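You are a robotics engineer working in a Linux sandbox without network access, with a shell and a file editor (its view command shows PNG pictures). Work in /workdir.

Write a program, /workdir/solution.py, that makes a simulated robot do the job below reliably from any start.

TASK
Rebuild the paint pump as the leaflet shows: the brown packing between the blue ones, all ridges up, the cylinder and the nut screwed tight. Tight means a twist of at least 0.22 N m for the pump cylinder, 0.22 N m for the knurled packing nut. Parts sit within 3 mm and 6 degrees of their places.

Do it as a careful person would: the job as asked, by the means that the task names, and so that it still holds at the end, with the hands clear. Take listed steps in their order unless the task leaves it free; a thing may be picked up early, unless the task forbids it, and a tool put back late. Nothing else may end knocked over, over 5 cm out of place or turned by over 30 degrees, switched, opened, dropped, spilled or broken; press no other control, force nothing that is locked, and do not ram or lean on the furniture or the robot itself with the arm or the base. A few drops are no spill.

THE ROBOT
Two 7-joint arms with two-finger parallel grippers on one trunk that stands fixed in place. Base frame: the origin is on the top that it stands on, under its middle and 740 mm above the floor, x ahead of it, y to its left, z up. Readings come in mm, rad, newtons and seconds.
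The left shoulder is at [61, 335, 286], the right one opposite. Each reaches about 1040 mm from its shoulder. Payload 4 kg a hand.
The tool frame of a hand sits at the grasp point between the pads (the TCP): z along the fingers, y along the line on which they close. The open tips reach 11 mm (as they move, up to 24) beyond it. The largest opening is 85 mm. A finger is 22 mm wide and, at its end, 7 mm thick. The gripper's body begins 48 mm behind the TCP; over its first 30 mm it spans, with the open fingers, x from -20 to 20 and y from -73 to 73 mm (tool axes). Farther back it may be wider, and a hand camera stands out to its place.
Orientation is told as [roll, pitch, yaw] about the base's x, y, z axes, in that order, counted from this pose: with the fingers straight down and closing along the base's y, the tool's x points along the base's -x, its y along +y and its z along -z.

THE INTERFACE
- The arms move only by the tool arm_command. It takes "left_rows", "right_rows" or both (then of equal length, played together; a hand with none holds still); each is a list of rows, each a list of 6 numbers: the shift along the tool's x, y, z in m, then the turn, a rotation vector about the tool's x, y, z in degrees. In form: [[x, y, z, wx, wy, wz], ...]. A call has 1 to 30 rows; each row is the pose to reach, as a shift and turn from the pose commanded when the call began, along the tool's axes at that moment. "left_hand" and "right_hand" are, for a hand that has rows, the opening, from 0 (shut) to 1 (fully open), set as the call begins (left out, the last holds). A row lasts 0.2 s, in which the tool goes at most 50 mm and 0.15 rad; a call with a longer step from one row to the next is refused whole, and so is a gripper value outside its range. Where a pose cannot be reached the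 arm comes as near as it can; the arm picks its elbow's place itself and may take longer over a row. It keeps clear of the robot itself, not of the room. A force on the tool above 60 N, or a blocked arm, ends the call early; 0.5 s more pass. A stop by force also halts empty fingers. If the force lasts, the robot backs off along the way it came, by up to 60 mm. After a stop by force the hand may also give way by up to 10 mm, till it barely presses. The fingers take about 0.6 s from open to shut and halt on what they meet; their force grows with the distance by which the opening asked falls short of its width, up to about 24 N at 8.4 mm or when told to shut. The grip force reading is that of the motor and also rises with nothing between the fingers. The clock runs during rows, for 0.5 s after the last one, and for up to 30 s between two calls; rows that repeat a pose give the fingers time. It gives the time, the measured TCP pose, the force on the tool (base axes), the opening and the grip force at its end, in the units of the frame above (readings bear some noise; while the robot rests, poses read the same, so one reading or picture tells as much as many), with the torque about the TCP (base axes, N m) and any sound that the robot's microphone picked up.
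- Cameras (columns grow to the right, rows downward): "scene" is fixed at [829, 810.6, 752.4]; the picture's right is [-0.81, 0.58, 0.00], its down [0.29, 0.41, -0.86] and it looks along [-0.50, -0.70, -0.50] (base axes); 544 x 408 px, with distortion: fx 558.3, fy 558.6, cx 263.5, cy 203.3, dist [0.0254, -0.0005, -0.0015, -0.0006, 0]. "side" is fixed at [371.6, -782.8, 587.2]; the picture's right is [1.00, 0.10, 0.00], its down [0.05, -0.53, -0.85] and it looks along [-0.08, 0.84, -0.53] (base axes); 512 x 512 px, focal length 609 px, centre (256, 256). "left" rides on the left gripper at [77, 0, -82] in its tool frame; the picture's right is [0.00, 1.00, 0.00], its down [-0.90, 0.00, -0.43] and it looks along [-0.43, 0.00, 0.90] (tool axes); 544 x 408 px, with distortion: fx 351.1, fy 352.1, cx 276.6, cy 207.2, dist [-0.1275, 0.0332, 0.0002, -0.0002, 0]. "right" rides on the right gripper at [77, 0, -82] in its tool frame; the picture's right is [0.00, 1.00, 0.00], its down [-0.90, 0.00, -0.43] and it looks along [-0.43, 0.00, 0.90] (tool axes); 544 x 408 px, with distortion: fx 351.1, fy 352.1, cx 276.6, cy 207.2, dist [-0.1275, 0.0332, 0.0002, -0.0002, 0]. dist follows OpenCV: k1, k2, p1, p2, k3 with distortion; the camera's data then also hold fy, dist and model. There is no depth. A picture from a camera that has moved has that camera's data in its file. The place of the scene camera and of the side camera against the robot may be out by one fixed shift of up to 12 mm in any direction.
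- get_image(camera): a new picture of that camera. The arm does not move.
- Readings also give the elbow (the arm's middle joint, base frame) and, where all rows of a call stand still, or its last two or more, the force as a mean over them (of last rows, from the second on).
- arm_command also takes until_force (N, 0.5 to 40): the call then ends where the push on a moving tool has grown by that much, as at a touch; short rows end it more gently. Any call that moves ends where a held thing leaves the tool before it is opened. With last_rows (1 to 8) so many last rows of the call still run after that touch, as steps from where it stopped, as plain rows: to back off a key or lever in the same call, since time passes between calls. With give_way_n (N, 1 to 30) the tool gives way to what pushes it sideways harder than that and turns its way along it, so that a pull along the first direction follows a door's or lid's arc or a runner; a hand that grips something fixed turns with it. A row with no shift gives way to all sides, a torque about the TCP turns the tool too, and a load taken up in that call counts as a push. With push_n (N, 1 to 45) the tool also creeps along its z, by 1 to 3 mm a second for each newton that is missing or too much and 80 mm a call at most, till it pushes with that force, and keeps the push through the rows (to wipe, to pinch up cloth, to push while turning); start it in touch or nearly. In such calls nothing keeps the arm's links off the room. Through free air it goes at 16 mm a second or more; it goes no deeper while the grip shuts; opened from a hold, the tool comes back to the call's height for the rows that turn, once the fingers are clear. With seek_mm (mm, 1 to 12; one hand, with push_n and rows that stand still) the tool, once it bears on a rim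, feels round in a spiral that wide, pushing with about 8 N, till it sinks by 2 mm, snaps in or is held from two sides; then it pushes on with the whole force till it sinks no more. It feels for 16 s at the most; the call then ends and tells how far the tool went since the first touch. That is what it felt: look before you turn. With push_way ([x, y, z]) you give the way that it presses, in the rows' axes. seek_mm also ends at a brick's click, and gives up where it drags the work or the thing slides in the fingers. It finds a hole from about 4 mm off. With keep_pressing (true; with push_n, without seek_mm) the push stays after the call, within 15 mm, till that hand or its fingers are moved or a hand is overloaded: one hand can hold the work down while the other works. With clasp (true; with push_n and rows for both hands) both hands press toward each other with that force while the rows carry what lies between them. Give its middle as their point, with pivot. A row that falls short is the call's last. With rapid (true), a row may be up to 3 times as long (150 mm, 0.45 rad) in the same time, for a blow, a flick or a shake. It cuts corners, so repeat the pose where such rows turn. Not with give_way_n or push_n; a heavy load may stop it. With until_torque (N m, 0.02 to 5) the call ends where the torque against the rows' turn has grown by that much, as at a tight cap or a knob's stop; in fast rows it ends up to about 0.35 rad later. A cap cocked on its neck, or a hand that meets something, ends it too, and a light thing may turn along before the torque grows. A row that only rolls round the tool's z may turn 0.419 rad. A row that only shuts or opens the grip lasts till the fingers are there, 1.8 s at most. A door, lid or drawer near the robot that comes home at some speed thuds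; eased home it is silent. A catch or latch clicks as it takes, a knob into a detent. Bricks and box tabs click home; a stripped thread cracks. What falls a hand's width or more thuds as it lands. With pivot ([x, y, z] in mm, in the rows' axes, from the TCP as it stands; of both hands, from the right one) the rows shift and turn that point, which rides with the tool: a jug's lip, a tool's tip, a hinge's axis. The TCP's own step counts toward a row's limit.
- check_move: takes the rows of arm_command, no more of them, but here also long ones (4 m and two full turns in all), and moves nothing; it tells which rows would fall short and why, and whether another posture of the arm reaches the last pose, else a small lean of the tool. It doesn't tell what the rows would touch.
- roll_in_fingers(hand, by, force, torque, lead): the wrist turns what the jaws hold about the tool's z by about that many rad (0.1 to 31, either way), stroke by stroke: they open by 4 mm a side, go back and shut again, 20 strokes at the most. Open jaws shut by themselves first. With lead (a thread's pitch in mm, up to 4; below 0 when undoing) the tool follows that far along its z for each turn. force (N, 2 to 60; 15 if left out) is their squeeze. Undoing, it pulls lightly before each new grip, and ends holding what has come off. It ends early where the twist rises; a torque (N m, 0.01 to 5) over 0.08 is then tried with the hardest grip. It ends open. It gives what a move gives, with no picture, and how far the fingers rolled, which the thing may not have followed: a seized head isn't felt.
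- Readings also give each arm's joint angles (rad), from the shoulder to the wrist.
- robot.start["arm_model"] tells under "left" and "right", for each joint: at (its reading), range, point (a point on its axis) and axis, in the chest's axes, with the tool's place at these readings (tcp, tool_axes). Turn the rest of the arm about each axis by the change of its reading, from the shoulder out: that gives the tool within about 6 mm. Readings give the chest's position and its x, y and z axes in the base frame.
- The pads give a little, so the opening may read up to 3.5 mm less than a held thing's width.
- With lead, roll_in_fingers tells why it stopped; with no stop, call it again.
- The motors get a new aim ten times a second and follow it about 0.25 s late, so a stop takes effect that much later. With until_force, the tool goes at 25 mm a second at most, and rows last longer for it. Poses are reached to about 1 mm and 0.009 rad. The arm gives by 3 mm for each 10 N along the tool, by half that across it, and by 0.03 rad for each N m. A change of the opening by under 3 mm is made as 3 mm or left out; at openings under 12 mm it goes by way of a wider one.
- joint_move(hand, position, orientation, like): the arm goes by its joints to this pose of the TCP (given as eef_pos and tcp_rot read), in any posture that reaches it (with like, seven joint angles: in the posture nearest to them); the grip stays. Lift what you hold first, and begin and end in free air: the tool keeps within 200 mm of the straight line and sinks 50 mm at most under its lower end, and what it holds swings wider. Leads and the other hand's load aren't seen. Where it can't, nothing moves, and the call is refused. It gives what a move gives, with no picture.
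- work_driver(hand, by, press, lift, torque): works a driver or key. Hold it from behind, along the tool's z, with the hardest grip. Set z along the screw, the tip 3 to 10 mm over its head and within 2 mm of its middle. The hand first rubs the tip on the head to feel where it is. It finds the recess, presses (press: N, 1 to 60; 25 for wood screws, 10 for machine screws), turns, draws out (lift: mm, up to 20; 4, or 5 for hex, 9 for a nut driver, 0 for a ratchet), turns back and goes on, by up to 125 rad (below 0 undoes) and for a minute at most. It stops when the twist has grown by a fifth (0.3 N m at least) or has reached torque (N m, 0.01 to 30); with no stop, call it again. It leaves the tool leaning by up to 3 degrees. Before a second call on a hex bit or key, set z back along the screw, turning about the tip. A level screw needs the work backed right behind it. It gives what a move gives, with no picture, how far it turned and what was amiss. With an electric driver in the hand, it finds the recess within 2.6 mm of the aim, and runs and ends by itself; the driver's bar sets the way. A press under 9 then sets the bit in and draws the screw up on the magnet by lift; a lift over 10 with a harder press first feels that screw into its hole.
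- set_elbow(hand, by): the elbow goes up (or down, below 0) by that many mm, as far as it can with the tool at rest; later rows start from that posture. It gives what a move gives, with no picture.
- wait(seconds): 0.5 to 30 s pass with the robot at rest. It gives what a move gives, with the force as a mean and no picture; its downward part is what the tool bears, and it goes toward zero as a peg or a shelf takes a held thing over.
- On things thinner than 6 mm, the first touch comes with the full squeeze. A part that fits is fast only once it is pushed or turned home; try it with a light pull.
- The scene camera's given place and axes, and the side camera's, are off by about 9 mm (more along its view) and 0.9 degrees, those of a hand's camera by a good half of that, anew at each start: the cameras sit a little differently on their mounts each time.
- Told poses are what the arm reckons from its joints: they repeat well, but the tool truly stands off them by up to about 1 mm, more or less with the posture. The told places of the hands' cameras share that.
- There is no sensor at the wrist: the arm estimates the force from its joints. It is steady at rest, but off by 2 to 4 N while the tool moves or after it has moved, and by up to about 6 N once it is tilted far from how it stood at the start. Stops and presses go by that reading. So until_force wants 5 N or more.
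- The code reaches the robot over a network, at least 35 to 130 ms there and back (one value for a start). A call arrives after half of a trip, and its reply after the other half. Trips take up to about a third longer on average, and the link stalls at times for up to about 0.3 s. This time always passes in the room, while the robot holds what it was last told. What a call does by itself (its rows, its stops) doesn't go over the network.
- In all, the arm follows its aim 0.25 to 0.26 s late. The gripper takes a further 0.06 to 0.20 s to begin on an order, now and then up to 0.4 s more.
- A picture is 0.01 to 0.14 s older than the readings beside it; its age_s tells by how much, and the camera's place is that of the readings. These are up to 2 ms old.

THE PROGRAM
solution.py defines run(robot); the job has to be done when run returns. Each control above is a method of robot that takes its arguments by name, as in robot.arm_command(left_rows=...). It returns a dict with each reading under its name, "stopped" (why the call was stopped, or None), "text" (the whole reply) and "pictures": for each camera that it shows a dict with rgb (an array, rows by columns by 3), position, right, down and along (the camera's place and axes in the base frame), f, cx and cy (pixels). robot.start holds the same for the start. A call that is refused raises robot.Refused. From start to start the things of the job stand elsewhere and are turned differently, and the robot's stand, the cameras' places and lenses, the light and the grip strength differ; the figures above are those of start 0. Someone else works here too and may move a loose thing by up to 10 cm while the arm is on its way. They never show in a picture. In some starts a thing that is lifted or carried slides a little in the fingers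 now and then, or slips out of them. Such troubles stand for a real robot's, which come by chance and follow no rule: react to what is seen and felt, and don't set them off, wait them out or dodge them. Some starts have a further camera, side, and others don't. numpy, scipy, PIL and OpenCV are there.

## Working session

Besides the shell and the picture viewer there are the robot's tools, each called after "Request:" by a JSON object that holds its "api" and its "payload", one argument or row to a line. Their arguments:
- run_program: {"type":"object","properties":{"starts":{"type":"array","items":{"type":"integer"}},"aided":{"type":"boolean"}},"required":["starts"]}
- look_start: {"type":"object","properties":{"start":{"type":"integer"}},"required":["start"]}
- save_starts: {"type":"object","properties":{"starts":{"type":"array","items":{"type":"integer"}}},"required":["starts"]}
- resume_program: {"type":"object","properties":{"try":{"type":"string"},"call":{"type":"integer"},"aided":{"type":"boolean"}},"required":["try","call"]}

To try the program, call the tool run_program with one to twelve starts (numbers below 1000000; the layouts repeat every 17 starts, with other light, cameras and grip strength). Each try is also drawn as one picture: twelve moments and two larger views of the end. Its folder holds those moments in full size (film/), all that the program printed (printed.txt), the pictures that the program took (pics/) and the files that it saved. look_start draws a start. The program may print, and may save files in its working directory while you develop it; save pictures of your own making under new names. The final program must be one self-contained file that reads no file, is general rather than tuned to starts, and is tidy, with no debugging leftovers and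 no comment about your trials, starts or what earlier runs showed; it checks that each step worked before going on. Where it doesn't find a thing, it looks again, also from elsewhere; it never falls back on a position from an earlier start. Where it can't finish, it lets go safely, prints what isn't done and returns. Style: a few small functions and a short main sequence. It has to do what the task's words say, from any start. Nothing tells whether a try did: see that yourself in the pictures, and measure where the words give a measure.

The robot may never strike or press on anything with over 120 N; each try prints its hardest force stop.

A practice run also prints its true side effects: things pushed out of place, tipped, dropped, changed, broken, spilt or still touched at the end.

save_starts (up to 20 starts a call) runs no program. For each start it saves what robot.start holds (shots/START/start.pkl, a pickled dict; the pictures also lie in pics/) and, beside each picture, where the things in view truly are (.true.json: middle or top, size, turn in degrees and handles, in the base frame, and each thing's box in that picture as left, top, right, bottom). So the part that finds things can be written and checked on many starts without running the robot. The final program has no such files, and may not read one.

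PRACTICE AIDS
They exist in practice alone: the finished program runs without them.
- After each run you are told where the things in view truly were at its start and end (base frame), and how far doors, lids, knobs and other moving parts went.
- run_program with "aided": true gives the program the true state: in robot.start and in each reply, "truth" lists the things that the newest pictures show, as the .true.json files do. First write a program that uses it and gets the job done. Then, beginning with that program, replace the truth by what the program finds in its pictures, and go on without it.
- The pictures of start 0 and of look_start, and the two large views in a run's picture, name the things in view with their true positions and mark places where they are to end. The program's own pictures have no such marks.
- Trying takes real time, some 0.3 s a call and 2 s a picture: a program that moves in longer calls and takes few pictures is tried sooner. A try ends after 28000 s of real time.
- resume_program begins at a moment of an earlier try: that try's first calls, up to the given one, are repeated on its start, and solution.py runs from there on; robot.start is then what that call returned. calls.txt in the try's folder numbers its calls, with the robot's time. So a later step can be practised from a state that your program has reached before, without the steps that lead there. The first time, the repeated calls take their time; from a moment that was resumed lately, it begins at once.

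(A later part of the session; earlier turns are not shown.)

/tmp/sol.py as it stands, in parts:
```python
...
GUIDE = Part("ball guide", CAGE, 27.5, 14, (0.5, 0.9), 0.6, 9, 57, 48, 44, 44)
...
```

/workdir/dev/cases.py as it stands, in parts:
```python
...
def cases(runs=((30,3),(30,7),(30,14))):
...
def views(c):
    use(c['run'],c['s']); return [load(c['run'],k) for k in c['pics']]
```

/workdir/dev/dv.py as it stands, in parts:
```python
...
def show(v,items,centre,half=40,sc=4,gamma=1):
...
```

```bash
cd /workdir && cat mk.sh dev/log.py dev/x_tumble.py dev/ed.py && cat dev/ridge.py dev/tid.py dev/cases.py dev/dv.py
```

```text
#!/bin/bash
# ./mk.sh [dev]  : build solution.py from the sources (+ stdin); dev adds the logging wrapper
cd /workdir; cat dev/src/[a-h]_*.py - > /tmp/sol.py
if [ "$1" = dev ]; then cat /tmp/sol.py dev/log.py > solution.py; else grep -v '^ *note(' /tmp/sol.py > solution.py; fi
python3 -c "import ast;ast.parse(open('solution.py').read())"


import pickle as _pickle, time as _time, traceback as _tb
np.set_printoptions(precision=2, suppress=True, linewidth=220)
_LOG = open('log.txt', 'w', buffering=1)
def note(*a): print('   #', *a, file=_LOG)
class _Logged:
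    def __init__(s, r):
        s.r, s.start, s.Refused, s.n, s.k, s.t0, s.state, s.h, s.truth = r, r.start, r.Refused, 0, 0, _time.time(), r.start, 'left', r.start.get('truth')
        _pickle.dump(dict(r.start), open('start.pkl', 'wb'))
    def get_image(s, camera):
        r = s.r.get_image(camera=camera); s.n += 1; s.k += 1; s.truth = r.get('truth')
        m = {h: a.mount for h, a in _CELL[0].arms.items()}
        _pickle.dump((r['pictures'][camera], {k: v for k, v in r.items() if k != 'pictures'}, {k: v for k, v in s.state.items() if k != 'pictures'}, m), open(f'p{s.n:03d}_{camera}_.pkl', 'wb'))
        print(f'{s.k:4d} picture', s.n, camera, file=_LOG); return r
    def __getattr__(s, name):
        def f(**k):
            try: r = getattr(s.r, name)(**k)
            except s.Refused as e:
                print('     REFUSED', name, str(e)[:300], {a: np.round(b, 2).tolist() for a, b in k.items() if a in ('position', 'orientation', 'like')}, file=_LOG); raise
            s.state = r; s.k += 1
            h = s.h = k.get('hand') or ('left' if 'left_rows' in k else 'right' if 'right_rows' in k else s.h)
            extra = [l for l in r['text'].split('\n') if l.strip() and not l.startswith(('left_', 'right_', 'chest', 'clock', 'left joints allow', 'right joints allow'))]
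            like = ['like', np.round(np.array(k['like']) - r[h + '_joint angles'], 1).tolist()] if 'like' in k and np.abs(np.array(k['like']) - r[h + '_joint angles']).max() > .15 else []
            print(f"{s.k:4d} {_time.time()-s.t0:5.0f} {r['clock']:6.1f} {name[:5]} {h[0]}", r[h+'_eef_pos'], np.round(r[h+'_tcp_rot'],2).tolist(), 'w', r[h+'_gripper_width'], r[h+'_finger_force'], 'F', r[h+'_force'], 'q', np.round(r[h+'_joint angles'], 1).tolist(), *like, *[e[:330] for e in extra], file=_LOG)
            return r
        return f
_CELL = []
_init = Cell.__init__
def _cinit(self, robot):
    _CELL.append(self); _init(self, robot)
Cell.__init__ = _cinit
_fit = fit
def fit(cell, part):
    d = dict(vise=cell.vise, back=cell.back, leaflet=cell.leaflet, top=cell.top, laid={p.name: f for p, f in cell.laid.items()}, loose={p.name: tuple(f) for p, f in cell.loose.items()}, busy=cell.busy.hand,
             arms={h: (a.mount, a.pump) for h, a in cell.arms.items()})
    _pickle.dump(d, open(f'cell_{PARTS.index(part):02d}_{cell.robot.k}.pkl', 'wb')); note('fit', part.name, 'after call', cell.robot.k)
    _fit(cell, part)
_run = run
def run(robot):
    try: _run(_Logged(robot))
    except Exception: print(_tb.format_exc()[-900:]); note(_tb.format_exc())

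_K={'packing nut':'knurled packing nut','lower blue packing':'blue packing','upper blue packing':'blue packing'}
_UP=[UP]
_withdraw=Arm.withdraw
def _w(self,opening):
    if self.load is not NO_LOAD: _UP[0]=self.axes@self.load.up
    _withdraw(self,opening)
Arm.withdraw=_w
def search(arm,part):
    cell=arm.cell; mid=cell.loose[part].foot; arm.grip(85); vs=[]; first=cell.robot.n+1
    def true():
        ts=[t for t in cell.robot.truth or [] if t['name']==_K.get(part.name,part.name)]
        return min(ts,key=lambda t:apart(t['centre'],mid)) if ts else None
    t=None
    for side in circle(3):
        vs+=glance(arm,at(mid+60*toward(side),20),270); t=true() or t
    sides=SIDES
    for _ in range(3):
        for v in glance(arm,np.array(t['centre'],float),175+part.shape.height/2,sides):
            vs.append(v); sides=sides[np.cos(sides-bearing(v.tool_axes[:,0]))<0.3]; t=true() or t
    tilt=np.radians(t['tilt']); tilt=0 if tilt<.1 else np.pi if tilt>3.04 else tilt
    if part in (BALL,SEAL): tilt=0
    def pose(b):
        ax=spin(UP,b)@spin(LEFT,tilt) if tilt else np.eye(3); foot=np.array(t['centre'],float)-part.shape.height/2*ax[:,2]
        if tilt in (0,np.pi): foot[2]=min((0,9,part.laid),key=lambda z:abs(z+part.shape.depth(ax[:,2])-foot[2]))+part.shape.depth(ax[:,2])
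        return Fix(foot,ax)
    b=bearing(_UP[0])
    if .1<tilt<3.04: b=max(b+np.radians(np.arange(-40,41,2)),key=lambda b:sum(v.match(part.shape.fallen,pose(b).foot,2,pose(b).axes)[0] for v in vs[-2:]))
    cell.loose[part]=pose(b)
    note('oracle',part.name,first,cell.robot.n,t['centre'],t['tilt'],round(np.degrees(b)),round(np.degrees(bearing(_UP[0]))))
def tumble(cell,part,turn):
    global righting_lean
    lie=cell.loose[part]; found=[]
    choices=[SIDES] if not .1<lie.tilt<3 else bearing(lie.up)+np.array([[0],[np.pi]])
    for lean,arm,sides in product((0.5,-0.75) if turn<1.6 else (0.7,-1.05),cell.arms.values(),choices):
        picks,load=grasps(arm,part,lean,sides,alone=True); new=np.clip(lean-np.sign(lean)*turn,-1.1,.87)
        if picks and abs(wrap(upright_lean(load)-new))>1.4: found.append((picks[0].cost+3*(arm is not cell.busy),arm,lean,sides,new))
    if not found: return note('no tumble')
    _,arm,lean,sides,new=min(found,key=lambda f:f[0]); keep=righting_lean
    righting_lean=lambda *a:(new,0)
    try:
        arm.other.park(); cell.busy=arm; arm.grip(part.opening); arm.travel(grasps(arm,part,lean,sides)[0])
        pick(arm,part); lay_down(arm,part)
    except Trouble as e: note('tumble trouble',e)
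    finally:
        righting_lean=keep
        cell.loose.setdefault(part,Fix(at(arm.tcp+arm.axes@arm.load.foot,0))); arm.withdraw(part.width+9)
    search(arm,part)
def run(robot):
    cell=Cell(robot); survey(cell); s=int(robot.start['left_eef_pos'][0]*10)%2
    for part in _ORDER:
        note('fit',part.name,'after call',robot.k)
        try:
            if part in (BALL,SEAL): tumble0(cell,part)
            else:
                for turn in {GUIDE:(1.57,1.57),NUT:(1.57,1.57),CYLINDER:(1.57,),ROD:(1.57,)}.get(part,(1.92,)): tumble(cell,part,turn)
            _fit(cell,part)
            if part in STROKES: tighten(cell,part)
        except Trouble as e: print('!!',part.name,e); note('!!',e)
def tumble0(cell,part):
    arm,lean,sides=plans(cell,part)[0]
    arm.other.park(); cell.busy=arm; arm.grip(part.opening); arm.travel(grasps(arm,part,lean,sides)[0])
    try: pick(arm,part); lay_down(arm,part)
    except Trouble as e: note('tumble trouble',e)
    cell.loose.setdefault(part,Fix(at(arm.tcp+arm.axes@arm.load.foot,0))); arm.withdraw(part.width+9); search(arm,part)
_ORDER=PARTS
def sub(f,*pairs):
    p='/workdir/dev/src/'+f; s=open(p).read()
    for a,b in zip(pairs[::2],pairs[1::2]):
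        assert s.count(a)==1,(f,a,s.count(a)); s=s.replace(a,b)
    open(p,'w').write(s)
def cut(f,a,b,new):
    p='/workdir/dev/src/'+f; s=open(p).read(); i=s.index(a); j=s.index(b,i+1) if b else len(s)
    open(p,'w').write(s[:i]+new+s[j:])
import sys; sys.path.insert(0,'/workdir/dev')
from cases import *
from scipy.ndimage import gaussian_filter1d
DZ=np.arange(-2,2.01,.25)
def relief(v,part,fix,R=10.63):
    out=toward(circle(64)); top=fix.foot+part.shape.height*UP
    img=np.log(v.blurred.sum(axis=2)); res=[]
    for dz in DZ:
        px=v.project(top+dz*UP+np.array([R-.5,R+.5])[:,None,None]*out).astype(np.float32)
        a=cv2.remap(img,px[...,0],px[...,1],cv2.INTER_CUBIC)
        res.append(np.abs(gaussian_filter1d(a[1]-a[0],2,mode='wrap')).mean())
    return np.array(res)*100
def line(v,part,foot,tag):
    fix=locate(v,part.shape,foot,4); e=relief(v,part,fix)
    print(tag,part.name[:7],round(np.degrees(np.arccos(unit(v.eye-foot)[2]))),round(length(v.eye-foot)),' '.join(f'{x:4.1f}' for x in e[2:-2]),' peak',DZ[e.argmax()],' %.2f'%np.log(e[11:14].sum()/e[3:6].sum()))
if __name__=='__main__':
  for c in cases():
    if c['part'] in (GREEN,BLUE,BROWN,TOP_BLUE,BRASS) and c['tilt'] in (0,180):
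        use(c['run'],c['s']); ks=[c['pics'][-1]+1,c['pics'][-1]+2]
        for k in ks:
            v=load(c['run'],k)
            if unit(v.eye-c['centre'])[2]<.9: line(v,c['part'],at(c['centre'],1. if c['tilt'] and c['part'] is not BRASS else 0),f"{c['s']} {c['tilt']:3d}")
  for s in (8,14,15,16,19,20,28):
    use(29,s)
    for n,l in notes(29,s,'spot brown')[-1:]+notes(29,s,'spot lower')[-1:]:
        line(load(29,n),BROWN if 'brown' in l else BLUE,np.array(l[l.index('[')+1:l.index(']')].split(),float),f'{s:2d} peg')
import sys,time; sys.path.insert(0,'/workdir/dev')
from cases import *
rng=np.random.default_rng(0)
allc=list(cases())
for i,c in enumerate(allc):
    p=c['part']
    if i%2!=int(sys.argv[1]) or (p in (BLUE,TOP_BLUE,BRASS,BROWN) and c['s']==3): continue
    vs=views(c); out=f"{i:2d} {c['s']:2d} {p.name[-8:]:8s} {c['tilt']:3d}"
    for part_views,reach in ((vs[:3],150),(vs[-3:],20)):
        t=time.time(); f=identify(part_views,p,at(c['centre']+rng.uniform(-1,1,3)*reach*.4,0),reach,[])
        mid=f.foot+p.shape.height/2*f.up
        out+=f" | {f.score:.2f} err {length(mid-c['centre']):5.1f} dz {mid[2]-c['centre'][2]:4.1f} ang {np.degrees(np.arccos(np.clip(f.up@c['lie'].up,-1,1))):3.0f} {time.time()-t:3.0f}s"
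    print(out,flush=True)
import sys; sys.path.insert(0,'/workdir/dev')
from dv import *
import dv,re
BY={p.name:p for p in PARTS}
def cases(runs=((30,3),(30,7),(30,14))):
    for run,s in runs:
        use(run,s)
        for n,l in notes(run,s,'oracle'):
            m=re.match(r'oracle (.*?) (\d+) (\d+) \[(.*)\] (\S+) (\S+)',l)
            p=BY[m[1]]; c=np.array(eval(m[4]),float); tilt=np.radians(float(m[5])); b=np.radians(float(m[6]))
            if apart(c,(115,30))<5: continue
            if p in (BALL,SEAL) or tilt<.1: tilt=b=0
            ax=spin(UP,b)@spin(LEFT,tilt); foot=c-p.shape.height/2*ax[:,2]
            yield dict(run=run,s=s,part=p,pics=range(int(m[2]),int(m[3])+1),centre=c,tilt=round(np.degrees(tilt)),lie=Fix(foot,ax))
def views(c):
    use(c['run'],c['s']); return [load(c['run'],k) for k in c['pics']]
import sys,glob,pickle,json; sys.path.insert(0,'/workdir'); sys.path.insert(0,'/workdir/dev')
import types
S=types.ModuleType('S'); exec(''.join(open(f).read() for f in sorted(glob.glob('/workdir/dev/src/[a-h]_*.py'))),S.__dict__); S.note=lambda *a:print('   #',*a)
globals().update({k:v for k,v in S.__dict__.items() if not k.startswith('__')})
from view import mont
np.set_printoptions(precision=2,suppress=True,linewidth=200)
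def rundir(run): return glob.glob(f'/workdir/runs/{run:03d}_*')[0]
def load(run,k,mount=None):
    f=glob.glob(f'{rundir(run)}/p{k:03d}_*.pkl')[0]; p,r,s,m=pickle.load(open(f,'rb')); h=f.split('_')[-2]
    if h not in SHOULDER: return View(p)
    class R:
        def get_image(self,camera): return {'pictures':{camera:p}}
    class C: state=s; robot=R()
    a=Arm(C(),h); a.mount=m[h] if mount is None else mount[h] if isinstance(mount,dict) else mount
    v=a.look(); v.truth=r.get('truth'); v.hand=h; v.mounts=m; v.state=s; return v
def show(v,items,centre,half=40,sc=4,gamma=1):
    u,w=np.round(v.project(centre)).astype(int)
    im=cv2.getRectSubPix(v.rgb[:,:,::-1].copy(),(2*half+1,2*half+1),(float(u),float(w)))
    im=cv2.resize(im,None,fx=sc,fy=sc,interpolation=cv2.INTER_CUBIC)
    if gamma!=1: im=((im/255.)**gamma*255).astype(np.uint8)
    for sh,fx in items:
        _,px,_=v.trace(sh,fx[0],fx[1]); px=px[v.shows(px)]
        for q in (px-[u-half,w-half]+.5)*sc-.5: cv2.circle(im,tuple(np.round(q).astype(int).tolist()),1,(255,0,255),-1)
    return im
def use(run,s):
    import dv; dv.rundir=lambda r=0:f'/workdir/runs/{run:03d}_start{s}'
def notes(run,s,key):
    """(picture number, note line) for notes containing key"""
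    n=0; out=[]
    for l in open(f'/workdir/runs/{run:03d}_start{s}/log.txt'):
        w=l.split()
        if len(w)>2 and w[1]=='picture': n=int(w[2])
        elif l.startswith('   #') and key in l: out.append((n,l[5:].strip()))
    return out
```

```bash
cd /workdir && grep -n "def search" -A45 dev/old/src_029/g_survey.py; cat dev/story.py; ls dev; ls runs | tail -20; df -h /workdir | tail -1
```

```text
196:def search(arm, part):
197-    """Look for a part on the pegs, the boards and the bench, farther and farther from where it was last."""
198-    cell, views = arm.cell, []
199-    middle, others = cell.loose[part], [foot for other, foot in cell.loose.items() if other is not part]
200-    for spread, distance, count in ((60, 270, 3), (200, 340, 5), (380, 400, 8)):
201-        for side in circle(count):
202-            views += glance(arm, at(middle + spread * toward(side), 20 + part.shape.height / 2), distance)
203-            if len(views) > 2:
204-                rows = [row for level in {0, BOARD_TOP, part.laid} for row in sightings(views, part, level, cell.vise, middle, spread + 90)]
205-                best = max((row for row in rows if all(apart(row, foot) > 10 for foot in others)), key=lambda row: row[3])
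206-                note('search', part.name, best)
207-                if best[3] > (0.4 if part is ROD else 0.55):
208-                    cell.loose[part] = best[:3]
209-                    return
210-    raise Trouble(f"the {part.name} is not to be found")
"""story.py run start [part-substring] : condensed log with truth for the part in work"""
import sys; sys.path.insert(0,'/workdir/dev')
import pickle,glob,re,numpy as np
run,s=int(sys.argv[1]),int(sys.argv[2]); keys=sys.argv[3:]
d=f'/workdir/runs/{run:03d}_start{s}'
K={'packing nut':'knurled packing nut','lower blue packing':'blue packing','upper blue packing':'blue packing'}
part=None; tr=''; low=[]
for l in open(d+'/log.txt'):
    w=l.split()
    if l.startswith('   # fit'): part=l[9:l.index(' after')]
    if keys and not (part and any(k in part for k in keys)): continue
    if l.startswith('   # lowered'): low.append(l[l.index('[')+1:l.index(']')].split()[2]); continue
    show=l.startswith('   #') or 'REFUSED' in l or ('stopped' in l and 'changed by as much' not in l) or 'sound' in l or 'out of reach' in l or 'heard' in l
    if show and low: print('     lowered',*low); low=[]
    if len(w)>2 and w[1]=='picture':
        p,r,st,m=pickle.load(open(glob.glob(f'{d}/p{int(w[2]):03d}_*.pkl')[0],'rb'))
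        tr=f'p{w[2]} '+' '.join(f"{np.round(t['centre']).astype(int).tolist()}t{t.get('tilt')}" for t in (r.get('truth') or []) if t['name']==K.get(part,part))
    elif l.startswith('   #'): print('  ',re.sub(r' +',' ',l[5:].strip().replace(part or '@',''))[:110] if not l.startswith('   # fit') else l[5:].strip(),'|',tr); tr=''
    elif show: print(re.sub(r' q \[[^\]]*\]','',l.strip())[:260])
cam.py
cases.py
dv.py
ed.py
kin.py
lay.py
lib0.py
log.py
m1.py
m2.py
m3.py
m4.py
m5.py
m6.py
m7.py
meas.py
old
plan0.py
ridge.py
src
story.py
tblock.py
tid.py
tplan.py
tr.py
tright.py
view.py
x_tumble.py
028_start1
028_start10
028_start11
028_start13
028_start2
028_start3
028_start4
028_start7
029_start14
029_start15
029_start16
029_start19
029_start20
029_start28
029_start6
029_start8
030_start13
030_start14
030_start3
030_start7
/dev/vda        252G  4.5G   77G   6% /
```

```bash
cd /workdir && grep -l "slipped" runs/0[12]*/printed.txt 2>/dev/null | head -40; ls runs/029_start6; cat runs/029_start6/printed.txt | head; for f in runs/02[0-9]*/printed.txt; do echo "$f: $(grep -v rebuilt $f | cut -c1-70 | head -4 | tr '\n' '|')"; done
```

```text
runs/028_start11/printed.txt
runs/028_start2/printed.txt
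runs/029_start6/printed.txt
calls.txt
cell_00_30.pkl
cell_01_49.pkl
cell_02_66.pkl
cell_03_87.pkl
cell_04_106.pkl
cell_05_157.pkl
film
film.png
log.txt
p001_right_.pkl
p002_right_.pkl
p003_right_.pkl
p004_right_.pkl
p005_right_.pkl
p006_right_.pkl
p007_right_.pkl
p008_right_.pkl
p009_left_.pkl
p010_left_.pkl
p011_left_.pkl
p012_left_.pkl
p013_left_.pkl
p014_left_.pkl
p015_left_.pkl
p016_left_.pkl
p017_left_.pkl
p018_left_.pkl
p019_left_.pkl
p020_left_.pkl
p021_left_.pkl
p022_left_.pkl
p023_left_.pkl
p024_left_.pkl
p025_left_.pkl
p026_left_.pkl
p027_left_.pkl
p028_left_.pkl
p029_left_.pkl
p030_left_.pkl
p031_left_.pkl
p032_left_.pkl
p033_left_.pkl
p034_left_.pkl
p035_left_.pkl
p036_left_.pkl
p037_left_.pkl
p038_left_.pkl
p039_left_.pkl
p040_left_.pkl
p041_left_.pkl
p042_left_.pkl
p043_left_.pkl
p044_left_.pkl
p045_left_.pkl
p046_left_.pkl
p047_left_.pkl
p048_left_.pkl
p049_left_.pkl
p050_left_.pkl
p051_left_.pkl
p052_left_.pkl
p053_left_.pkl
pics
printed.txt
solution.py
start.pkl
Looking again: the part slipped out of the left hand.
Looking again: the piston rod is not where it was.
Looking again: the piston rod is not where it was.
Stopped: no hand can take the piston rod where it lies. Not done: piston rod, green gland, lower blue packing, brown packing, upper blue packing, brass gland, packing nut.
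runs/020_start0/printed.txt:     2  560.0 arm_c l [48.9, 109.7, 70.0] [0.0, -0.002, 3.142] w 62.1 0|   10  563.7 arm_c l [48.2, 108.1, 48.6] [-0.004, 0.004, 3.142] w 62.1|   16  565.7 arm_c l [48.3, 107.7, 49.8] [-0.002, 0.002, 3.14] w 0.0 1|      picture 1 left|
runs/021_start0/printed.txt:     3  561.3 arm_c l [47.7, 109.7, 259.9] [0.002, -0.002, 3.142] w 66.|like [-0.7   0.2  -0.85  1.73  0.15  1.28 -0.18]|   11  567.0 joint l [420.0, 330.3, 299.8] [0.002, 0.002, -3.14] w 66.|like [ 0.93  0.4  -0.66  1.46  0.25  1.37 -1.  ]|
runs/022_start0/printed.txt:     2  647.8 arm_c r [115.0, -70.0, 166.3] [-0.002, 0.003, -2.539] w 6|    5  649.8 arm_c r [115.6, -69.9, 166.4] [0.0, 0.002, -1.138] w 62.7|   21  654.0 arm_c r [115.2, -69.9, 165.6] [0.0, -0.002, 2.746] w 49.1|[('pump cylinder', [115.0, -70.0, 94.0], -117.0), ('knurled packing nu|
runs/023_start0/printed.txt: from 2347.5 to 2363.8 2 ['scene', 'right', 'left', 'side']|
runs/023_start1/printed.txt: from 2314.1 to 2333.2 2 ['scene', 'right', 'left', 'side']|
runs/023_start10/printed.txt: from 2314.0 to 2334.4 2 ['scene', 'right', 'left', 'side']|
runs/023_start2/printed.txt: from 2345.5 to 2358.8 2 ['scene', 'right', 'left', 'side']|
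runs/023_start6/printed.txt: from 2314.3 to 2332.6 2 ['scene', 'right', 'left', 'side']|
runs/023_start8/printed.txt: from 2311.2 to 2330.9 2 ['scene', 'right', 'left', 'side']|
runs/024_start0/printed.txt: right [115.04 -69.74   0.  ] [115.6  -69.54   0.  ]|
runs/024_start10/printed.txt: right [115.05 -69.55   0.  ] [114.74 -69.81   0.  ]|
runs/024_start3/printed.txt: right [ 293.03 -314.75    0.  ] [ 293.55 -314.57    0.  ]|
runs/024_start5/printed.txt: right [ 293.78 -315.01    0.  ] [ 293.18 -314.45    0.  ]|
runs/025_start0/printed.txt: Traceback (most recent call last):|  File "solution.py", line 1087, in run|    try: _run(_Logged(robot))|         ~~~~^^^^^^^^^^^^^^^^|
runs/025_start10/printed.txt: Traceback (most recent call last):|  File "solution.py", line 1087, in run|    try: _run(_Logged(robot))|         ~~~~^^^^^^^^^^^^^^^^|
runs/025_start3/printed.txt: Traceback (most recent call last):|  File "solution.py", line 1087, in run|    try: _run(_Logged(robot))|         ~~~~^^^^^^^^^^^^^^^^|
runs/025_start5/printed.txt: 
runs/026_start0/printed.txt: 
runs/026_start10/printed.txt: Traceback (most recent call last):|  File "solution.py", line 1098, in run|    try: _run(_Logged(robot))|         ~~~~^^^^^^^^^^^^^^^^|
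runs/026_start11/printed.txt: Traceback (most recent call last):|  File "solution.py", line 1098, in run|    try: _run(_Logged(robot))|         ~~~~^^^^^^^^^^^^^^^^|
runs/026_start12/printed.txt: 
runs/026_start13/printed.txt: Traceback (most recent call last):|  File "solution.py", line 1098, in run|    try: _run(_Logged(robot))|         ~~~~^^^^^^^^^^^^^^^^|
runs/026_start3/printed.txt: Traceback (most recent call last):|  File "solution.py", line 1098, in run|    try: _run(_Logged(robot))|         ~~~~^^^^^^^^^^^^^^^^|
runs/026_start7/printed.txt: Traceback (most recent call last):|  File "solution.py", line 1098, in run|    try: _run(_Logged(robot))|         ~~~~^^^^^^^^^^^^^^^^|
runs/026_start9/printed.txt: 
runs/027_start10/printed.txt: 
runs/028_start1/printed.txt: Trying another way: the left arm finds no clear way.|Trying another way: the left arm finds no clear way.|
runs/028_start10/printed.txt: 
runs/028_start11/printed.txt: Looking again: the part slipped out of the left hand.|Trying another way: the valve seat does not go in.|Looking again: the part slipped out of the left hand.|Looking again: the fingers missed the valve seat.|
runs/028_start13/printed.txt: 
runs/028_start2/printed.txt: Looking again: the part slipped out of the right hand.|Looking again: the fingers met something over the brass gland.|Looking again: the fingers met something over the brass gland.|
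runs/028_start3/printed.txt: 
runs/028_start4/printed.txt: 
runs/028_start7/printed.txt: 
runs/029_start14/printed.txt: Looking again: the packing nut is not where it was.|
runs/029_start15/printed.txt: 
runs/029_start16/printed.txt: 
runs/029_start19/printed.txt: 
runs/029_start20/printed.txt: 
runs/029_start28/printed.txt: Looking again: the ball guide is not where it was.|
runs/029_start6/printed.txt: Looking again: the part slipped out of the left hand.|Looking again: the piston rod is not where it was.|Looking again: the piston rod is not where it was.|Stopped: no hand can take the piston rod where it lies. Not done: pist|
runs/029_start8/printed.txt: 
```

```bash
cd /workdir && python3 dev/story.py 28 11 "valve seat" | grep -v REFUSED | head -40; echo; python3 dev/story.py 28 2 brass | grep -v REFUSED | head -30; echo;  python3 dev/story.py 29 6 rod | grep -v REFUSED | head -20
```

```text
   fit valve seat after call 31 | 
   spot [ 114.29 -237.89 19. ] [-1.9 0.5 -0. ] 0.72 0.74 | p15 [114, -237, 22]t0
   spot [ 113.96 -237.97 19. ] [-0.3 -0.1 -0. ] 0.83 0.74 | p16 [114, -237, 22]t0
39   144   91.5 arm_c l [114.0, -238.0, 70.1] [0.0, -0.24, -2.36] w 0.0 23.2 F [0.2, 1.1, -0.6] stopped in row 4 (left hand): the held thing left the tool; the commanded pose is now the measured one
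   search [ 107.69 -239.44 9. 0.77] | p19 [115, -237, 22]t0
   spot [ 110.84 -242.98 9. ] [ 3.1 -3.5 0. ] 0.78 0.74 | p20 [115, -237, 22]t0
   spot [ 111.03 -245.23 9. ] [ 0.2 -2.3 0. ] 0.54 0.78 | p21 [115, -237, 22]t0
   inhand [ 6.29 -0. 26.67] [-0.13 0.28 -0.52] [-3.4 -4.1] 0.55 | p22 [125, -219, 128]t0
   inhand [ 6.29 -0. 26.67] [ 1.05 0.07 -3.67] [-1.1 -1.7] 0.56 | p23 [300, -308, 95]t0
     lowered 55.62
   inhand [ 7.33 0. 23. ] [ 1.78 -0.02 -3.47] [-0.1 -0. ] 0.63 | p24 [299, -309, 92]t0
     lowered 58.57 56.16 58.97 58.75 59.13 59.05 58.53 59.24 59.23 59.32 59.33 59.13 59.23 58.14 56.72
   spot [ 114.96 -237.95 19. ] [ 4.2 7.7 -0. ] 0.77 0.74 | p25 [115, -238, 22]t0
   spot [ 114.82 -238.21 19. ] [-0.1 -0.3 -0. ] 0.84 0.78 | p26 [115, -238, 22]t0
   inhand [ 6.76 0. 26.45] [ 0.08 -0.09 0.33] [-0. -0.5] 0.82 | p27 [125, -219, 128]t1
162   394  228.8 joint l [250.1, -303.0, 125.5] [0.01, -0.22, -2.27] w 0.0 23.5 F [1.3, 1.5, -0.8] like [-0.1, -0.1, -0.1, -0.2, 0.0, 0.1, 0.0] stopped (left hand): the held thing left the tool; the commanded pose is now the measured one
   search [ 212.13 -276.87 0. 0.65] | p30 [217, -279, 8]t22
   spot [ 216.95 -277.58 0. ] [ 4.8 -0.7 0. ] 0.67 0.74 | p31 [217, -279, 8]t22
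   spot [ 217.13 -278.79 -0. ] [ 0.2 -1.2 -0. ] 0.52 0.6 | p32 [217, -279, 8]t22
   search [ 186.46 -281.86 0. 0.9 ] | p35 [188, -282, 3]t0
   spot [ 187.5 -282.36 0. ] [ 1. -0.5 0. ] 0.8 0.89 | p36 [188, -282, 3]t0
   spot [ 187.56 -282.24 0. ] [0.1 0.1 0. ] 0.73 0.88 | p37 [188, -282, 3]t0
   inhand [ 6.5 -0. 26.3] [-0.07 -0.19 0.26] [ 1.5 -0.7] 0.88 | p38 [195, -290, 111]t0
   inhand [ 6.5 -0. 26.3] [-0.01 0.02 -0.07] [ 0.2 -0.1] 0.64 | p39 [293, -314, 85]t0
     lowered 52.01
   inspect [ 0.57 -0.29 0. ] 0.8 0.74 | p40 [294, -315, 41]t0

   fit brass gland after call 259 | 
   spot [174.94 240.71 19. ] [-0.9 0.7 -0. ] 0.85 0.99 | p65 [175, 241, 23]t0
   spot [175.05 240.74 19. ] [ 0.1 0. -0. ] 0.87 0.98 | p66 [175, 241, 23]t0
267   959  520.1 arm_c r [174.7, 241.1, 65.9] [0.0, 0.0, -1.83] w 0.0 30.1 F [1.0, 0.1, -0.3] stopped in row 5 (right hand): the held thing left the tool; the commanded pose is now the measured one
   search [169.58 238.87 0. 0.9 ] | p69 [175, 241, 23]t0
   spot [168.12 241.31 0. ] [-1.5 2.4 0. ] 0.78 1.0 | p70 [175, 241, 23]t0
   spot [165.6 239.59 0. ] [-2.5 -1.7 0. ] 0.57 0.99 | p71 [175, 241, 23]t0
   search [170.93 241.32 0. 0.91] | p74 [175, 241, 23]t0
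   spot [169.91 241.98 -0. ] [-1. 0.7 -0. ] 0.77 1.0 | p75 [175, 241, 23]t0
   spot [165.8 243.17 -0. ] [-4.1 1.2 -0. ] 0.56 0.99 | p76 [175, 241, 23]t0
   search [172.33 241.3 9. 0.91] | p79 [175, 241, 23]t0
   spot [171.7 242.26 9. ] [-0.6 1. 0. ] 0.87 1.0 | p80 [175, 241, 23]t0
   spot [170.63 242.66 9. ] [-1.1 0.4 0. ] 0.62 1.0 | p81 [175, 241, 23]t0
   inhand [ 0.26 -0. 24.5 ] [ 0. 0.31 -2.73] [-1.4 0.6] 0.52 | p82 [176, 241, 136]t0
   inhand [ 0.26 0. 21.77] [ 1.46 0.2 -2.78] [ 0.9 -0.2] 0.67 | p83 [120, -70, 237]t0
     lowered 189.9
   inhand [ 1.72 0. 18.99] [ 0.15 0.17 -0.19] [ 1. -0.3] 0.66 | p84 [119, -71, 235]t0
     lowered 189.9 190. 189.9 190.1 152.8
   inspect [0.05 0.04 0. ] 0.66 0.86 | p85 [115, -70, 146]t0

   fit piston rod after call 157 | 
   spot [ 198.66 -236.11 9. ] [0.6 0. 0. ] 0.6 0.03 | p39 [199, -236, 70]t0
   spot [ 199.02 -236.28 9. ] [ 0.4 -0.2 0. ] 0.67 0.01 | p40 [199, -236, 70]t0
   inhand [ -0.29 -0. 118.8 ] [ 0. -0.37 -0.2 ] [ 0.6 -0.8] 0.6 | p41 [200, -236, 202]t0
168   596  352.2 joint l [126.6, -15.4, 321.7] [0.01, 0.01, 2.09] w 0.0 24.2 F [-1.7, -1.0, -1.9] heard: thud stops so far: 2, the hardest at 60 N stopped (left hand): the held thing left the tool; the commanded pose is now the measured one
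   search [160.2 112.5 9. 0.39] | p44 [52, 15, 13]t96
   search [340.6 66.1 0. 0.42] | p45 [52, 15, 13]t96
   spot [353.97 61.07 0. ] [13.4 -5. 0. ] 0.08 0.95 | p46 [52, 15, 13]t96
   search [252.8 159.5 9. 0.43] | p49 [52, 15, 13]t96
   spot [251.08 160.92 9. ] [-1.7 1.4 0. ] 0.2 0.69 | p50 [52, 15, 13]t96
   search [233.4 244.5 9. 0.42] | p53 [52, 15, 13]t96
```

```bash
cd /workdir && cat > /tmp/g.py <<'E'
import sys; sys.path.insert(0,'/workdir/dev')
from cases import *
ims=[]
for i,c in enumerate(cases()):
    print(i,c['s'],c['part'].name,c['tilt'],c['centre'].round(),len(c['pics']),end=' | ')
    if c['part'] is GUIDE and c['s'] in (3,14):
        vs=views(c)[-3:]
        ims+= [show(v,[],c['centre'],half=40,sc=2) for v in vs]
print(len(ims))
rows=[np.hstack(ims[i:i+6]+[0*ims[0]]*(6-len(ims[i:i+6]))) for i in range(0,len(ims),6)]
cv2.imwrite('/tmp/g.png',np.vstack(rows))
E
python3 /tmp/g.py
```

```text
0 3 valve seat 180 [ 72. 114.   3.] 6 | 1 3 valve seat 0 [ 41. 141.   3.] 5 | 2 3 valve seat 0 [ 27. 155.   3.] 6 | 3 3 valve ball 0 [196. -47.   8.] 6 | 4 3 ball guide 0 [  25. -146.   21.] 5 | 5 3 ball guide 90 [ 182. -393.   14.] 5 | 6 3 ball guide 0 [ 229. -449.   12.] 6 | 7 3 black seal 0 [220. -58.   2.] 6 | 8 3 pump cylinder 0 [214. -52.  52.] 6 | 9 3 piston rod 92 [189. -37.   9.] 6 | 10 3 piston rod 0 [215. -46.  61.] 6 | 11 3 green gland 180 [ 221. -452.    3.] 5 | 12 3 green gland 0 [ 202. -459.    3.] 5 | 13 3 lower blue packing 180 [ 213. -457.    2.] 5 | 14 3 lower blue packing 0 [ 171. -431.    2.] 4 | 15 3 brown packing 180 [ 225. -458.    2.] 5 | 16 3 brown packing 0 [ 206. -434.    2.] 5 | 17 3 upper blue packing 180 [ 221. -447.    2.] 5 | 18 3 upper blue packing 0 [ 193. -431.    2.] 5 | 19 3 brass gland 180 [ 210. -440.    4.] 5 | 20 3 brass gland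 0 [ 169. -425.    4.] 4 | 21 3 packing nut 0 [ 476. -379.   13.] 4 | 22 3 packing nut 0 [ 504. -355.   13.] 4 | 23 7 valve seat 0 [256. -56.   3.] 6 | 24 7 valve ball 0 [212. -14.   8.] 6 | 25 7 ball guide 90 [147.  33.  14.] 6 | 26 7 ball guide 180 [115.  88.  12.] 6 | 27 7 ball guide 90 [170.  75.  14.] 6 | 28 7 ball guide 0 [152.  85.  12.] 6 | 29 7 black seal 0 [200.  -9.   2.] 6 | 30 7 pump cylinder 94 [173.  82.  22.] 6 | 31 7 pump cylinder 0 [160.  65.  52.] 6 | 32 7 piston rod 92 [242. -15.   9.] 6 | 33 7 piston rod 0 [263. -76.  61.] 6 | 34 7 green gland 180 [ 195. -437.    3.] 6 | 35 7 green gland 90 [ 206. -415.   13.] 5 | 36 7 green gland 90 [ 197. -447.   13.] 5 | 37 7 green gland 0 [ 190. -401.    3.] 5 | 38 7 green gland 0 [ 247. -394.    3.] 3 | 39 7 lower blue packing 0 [ 279. -129.    2.] 6 | 40 7 brown packing 180 [ 160. -433.    2.] 5 | 41 7 brown packing 0 [ 167. -420.    2.] 5 | 42 7 upper blue packing 180 [ 195. -480.    2.] 6 | 43 7 upper blue packing 0 [ 175. -466.    2.] 5 | 44 7 brass gland 180 [ 184. -459.    4.] 6 | 45 7 brass gland 0 [ 155. -404.    4.] 4 | 46 7 packing nut 90 [ 157. -411.   25.] 4 | 47 7 packing nut 0 [ 152. -415.   13.] 4 | 48 14 valve seat 90 [254. -27.  14.] 6 | 49 14 valve seat 0 [259. -19.   3.] 6 | 50 14 valve ball 0 [266. -14.   8.] 6 | 51 14 ball guide 90 [256. -25.  14.] 6 | 52 14 ball guide 180 [249. -16.  12.] 6 | 53 14 ball guide 90 [276. -16.  14.] 6 | 54 14 ball guide 0 [251.  -9.  12.] 6 | 55 14 black seal 0 [258. -24.   2.] 6 | 56 14 pump cylinder 94 [  49. -150.   22.] 6 | 57 14 pump cylinder 0 [  81. -142.   52.] 6 | 21
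```

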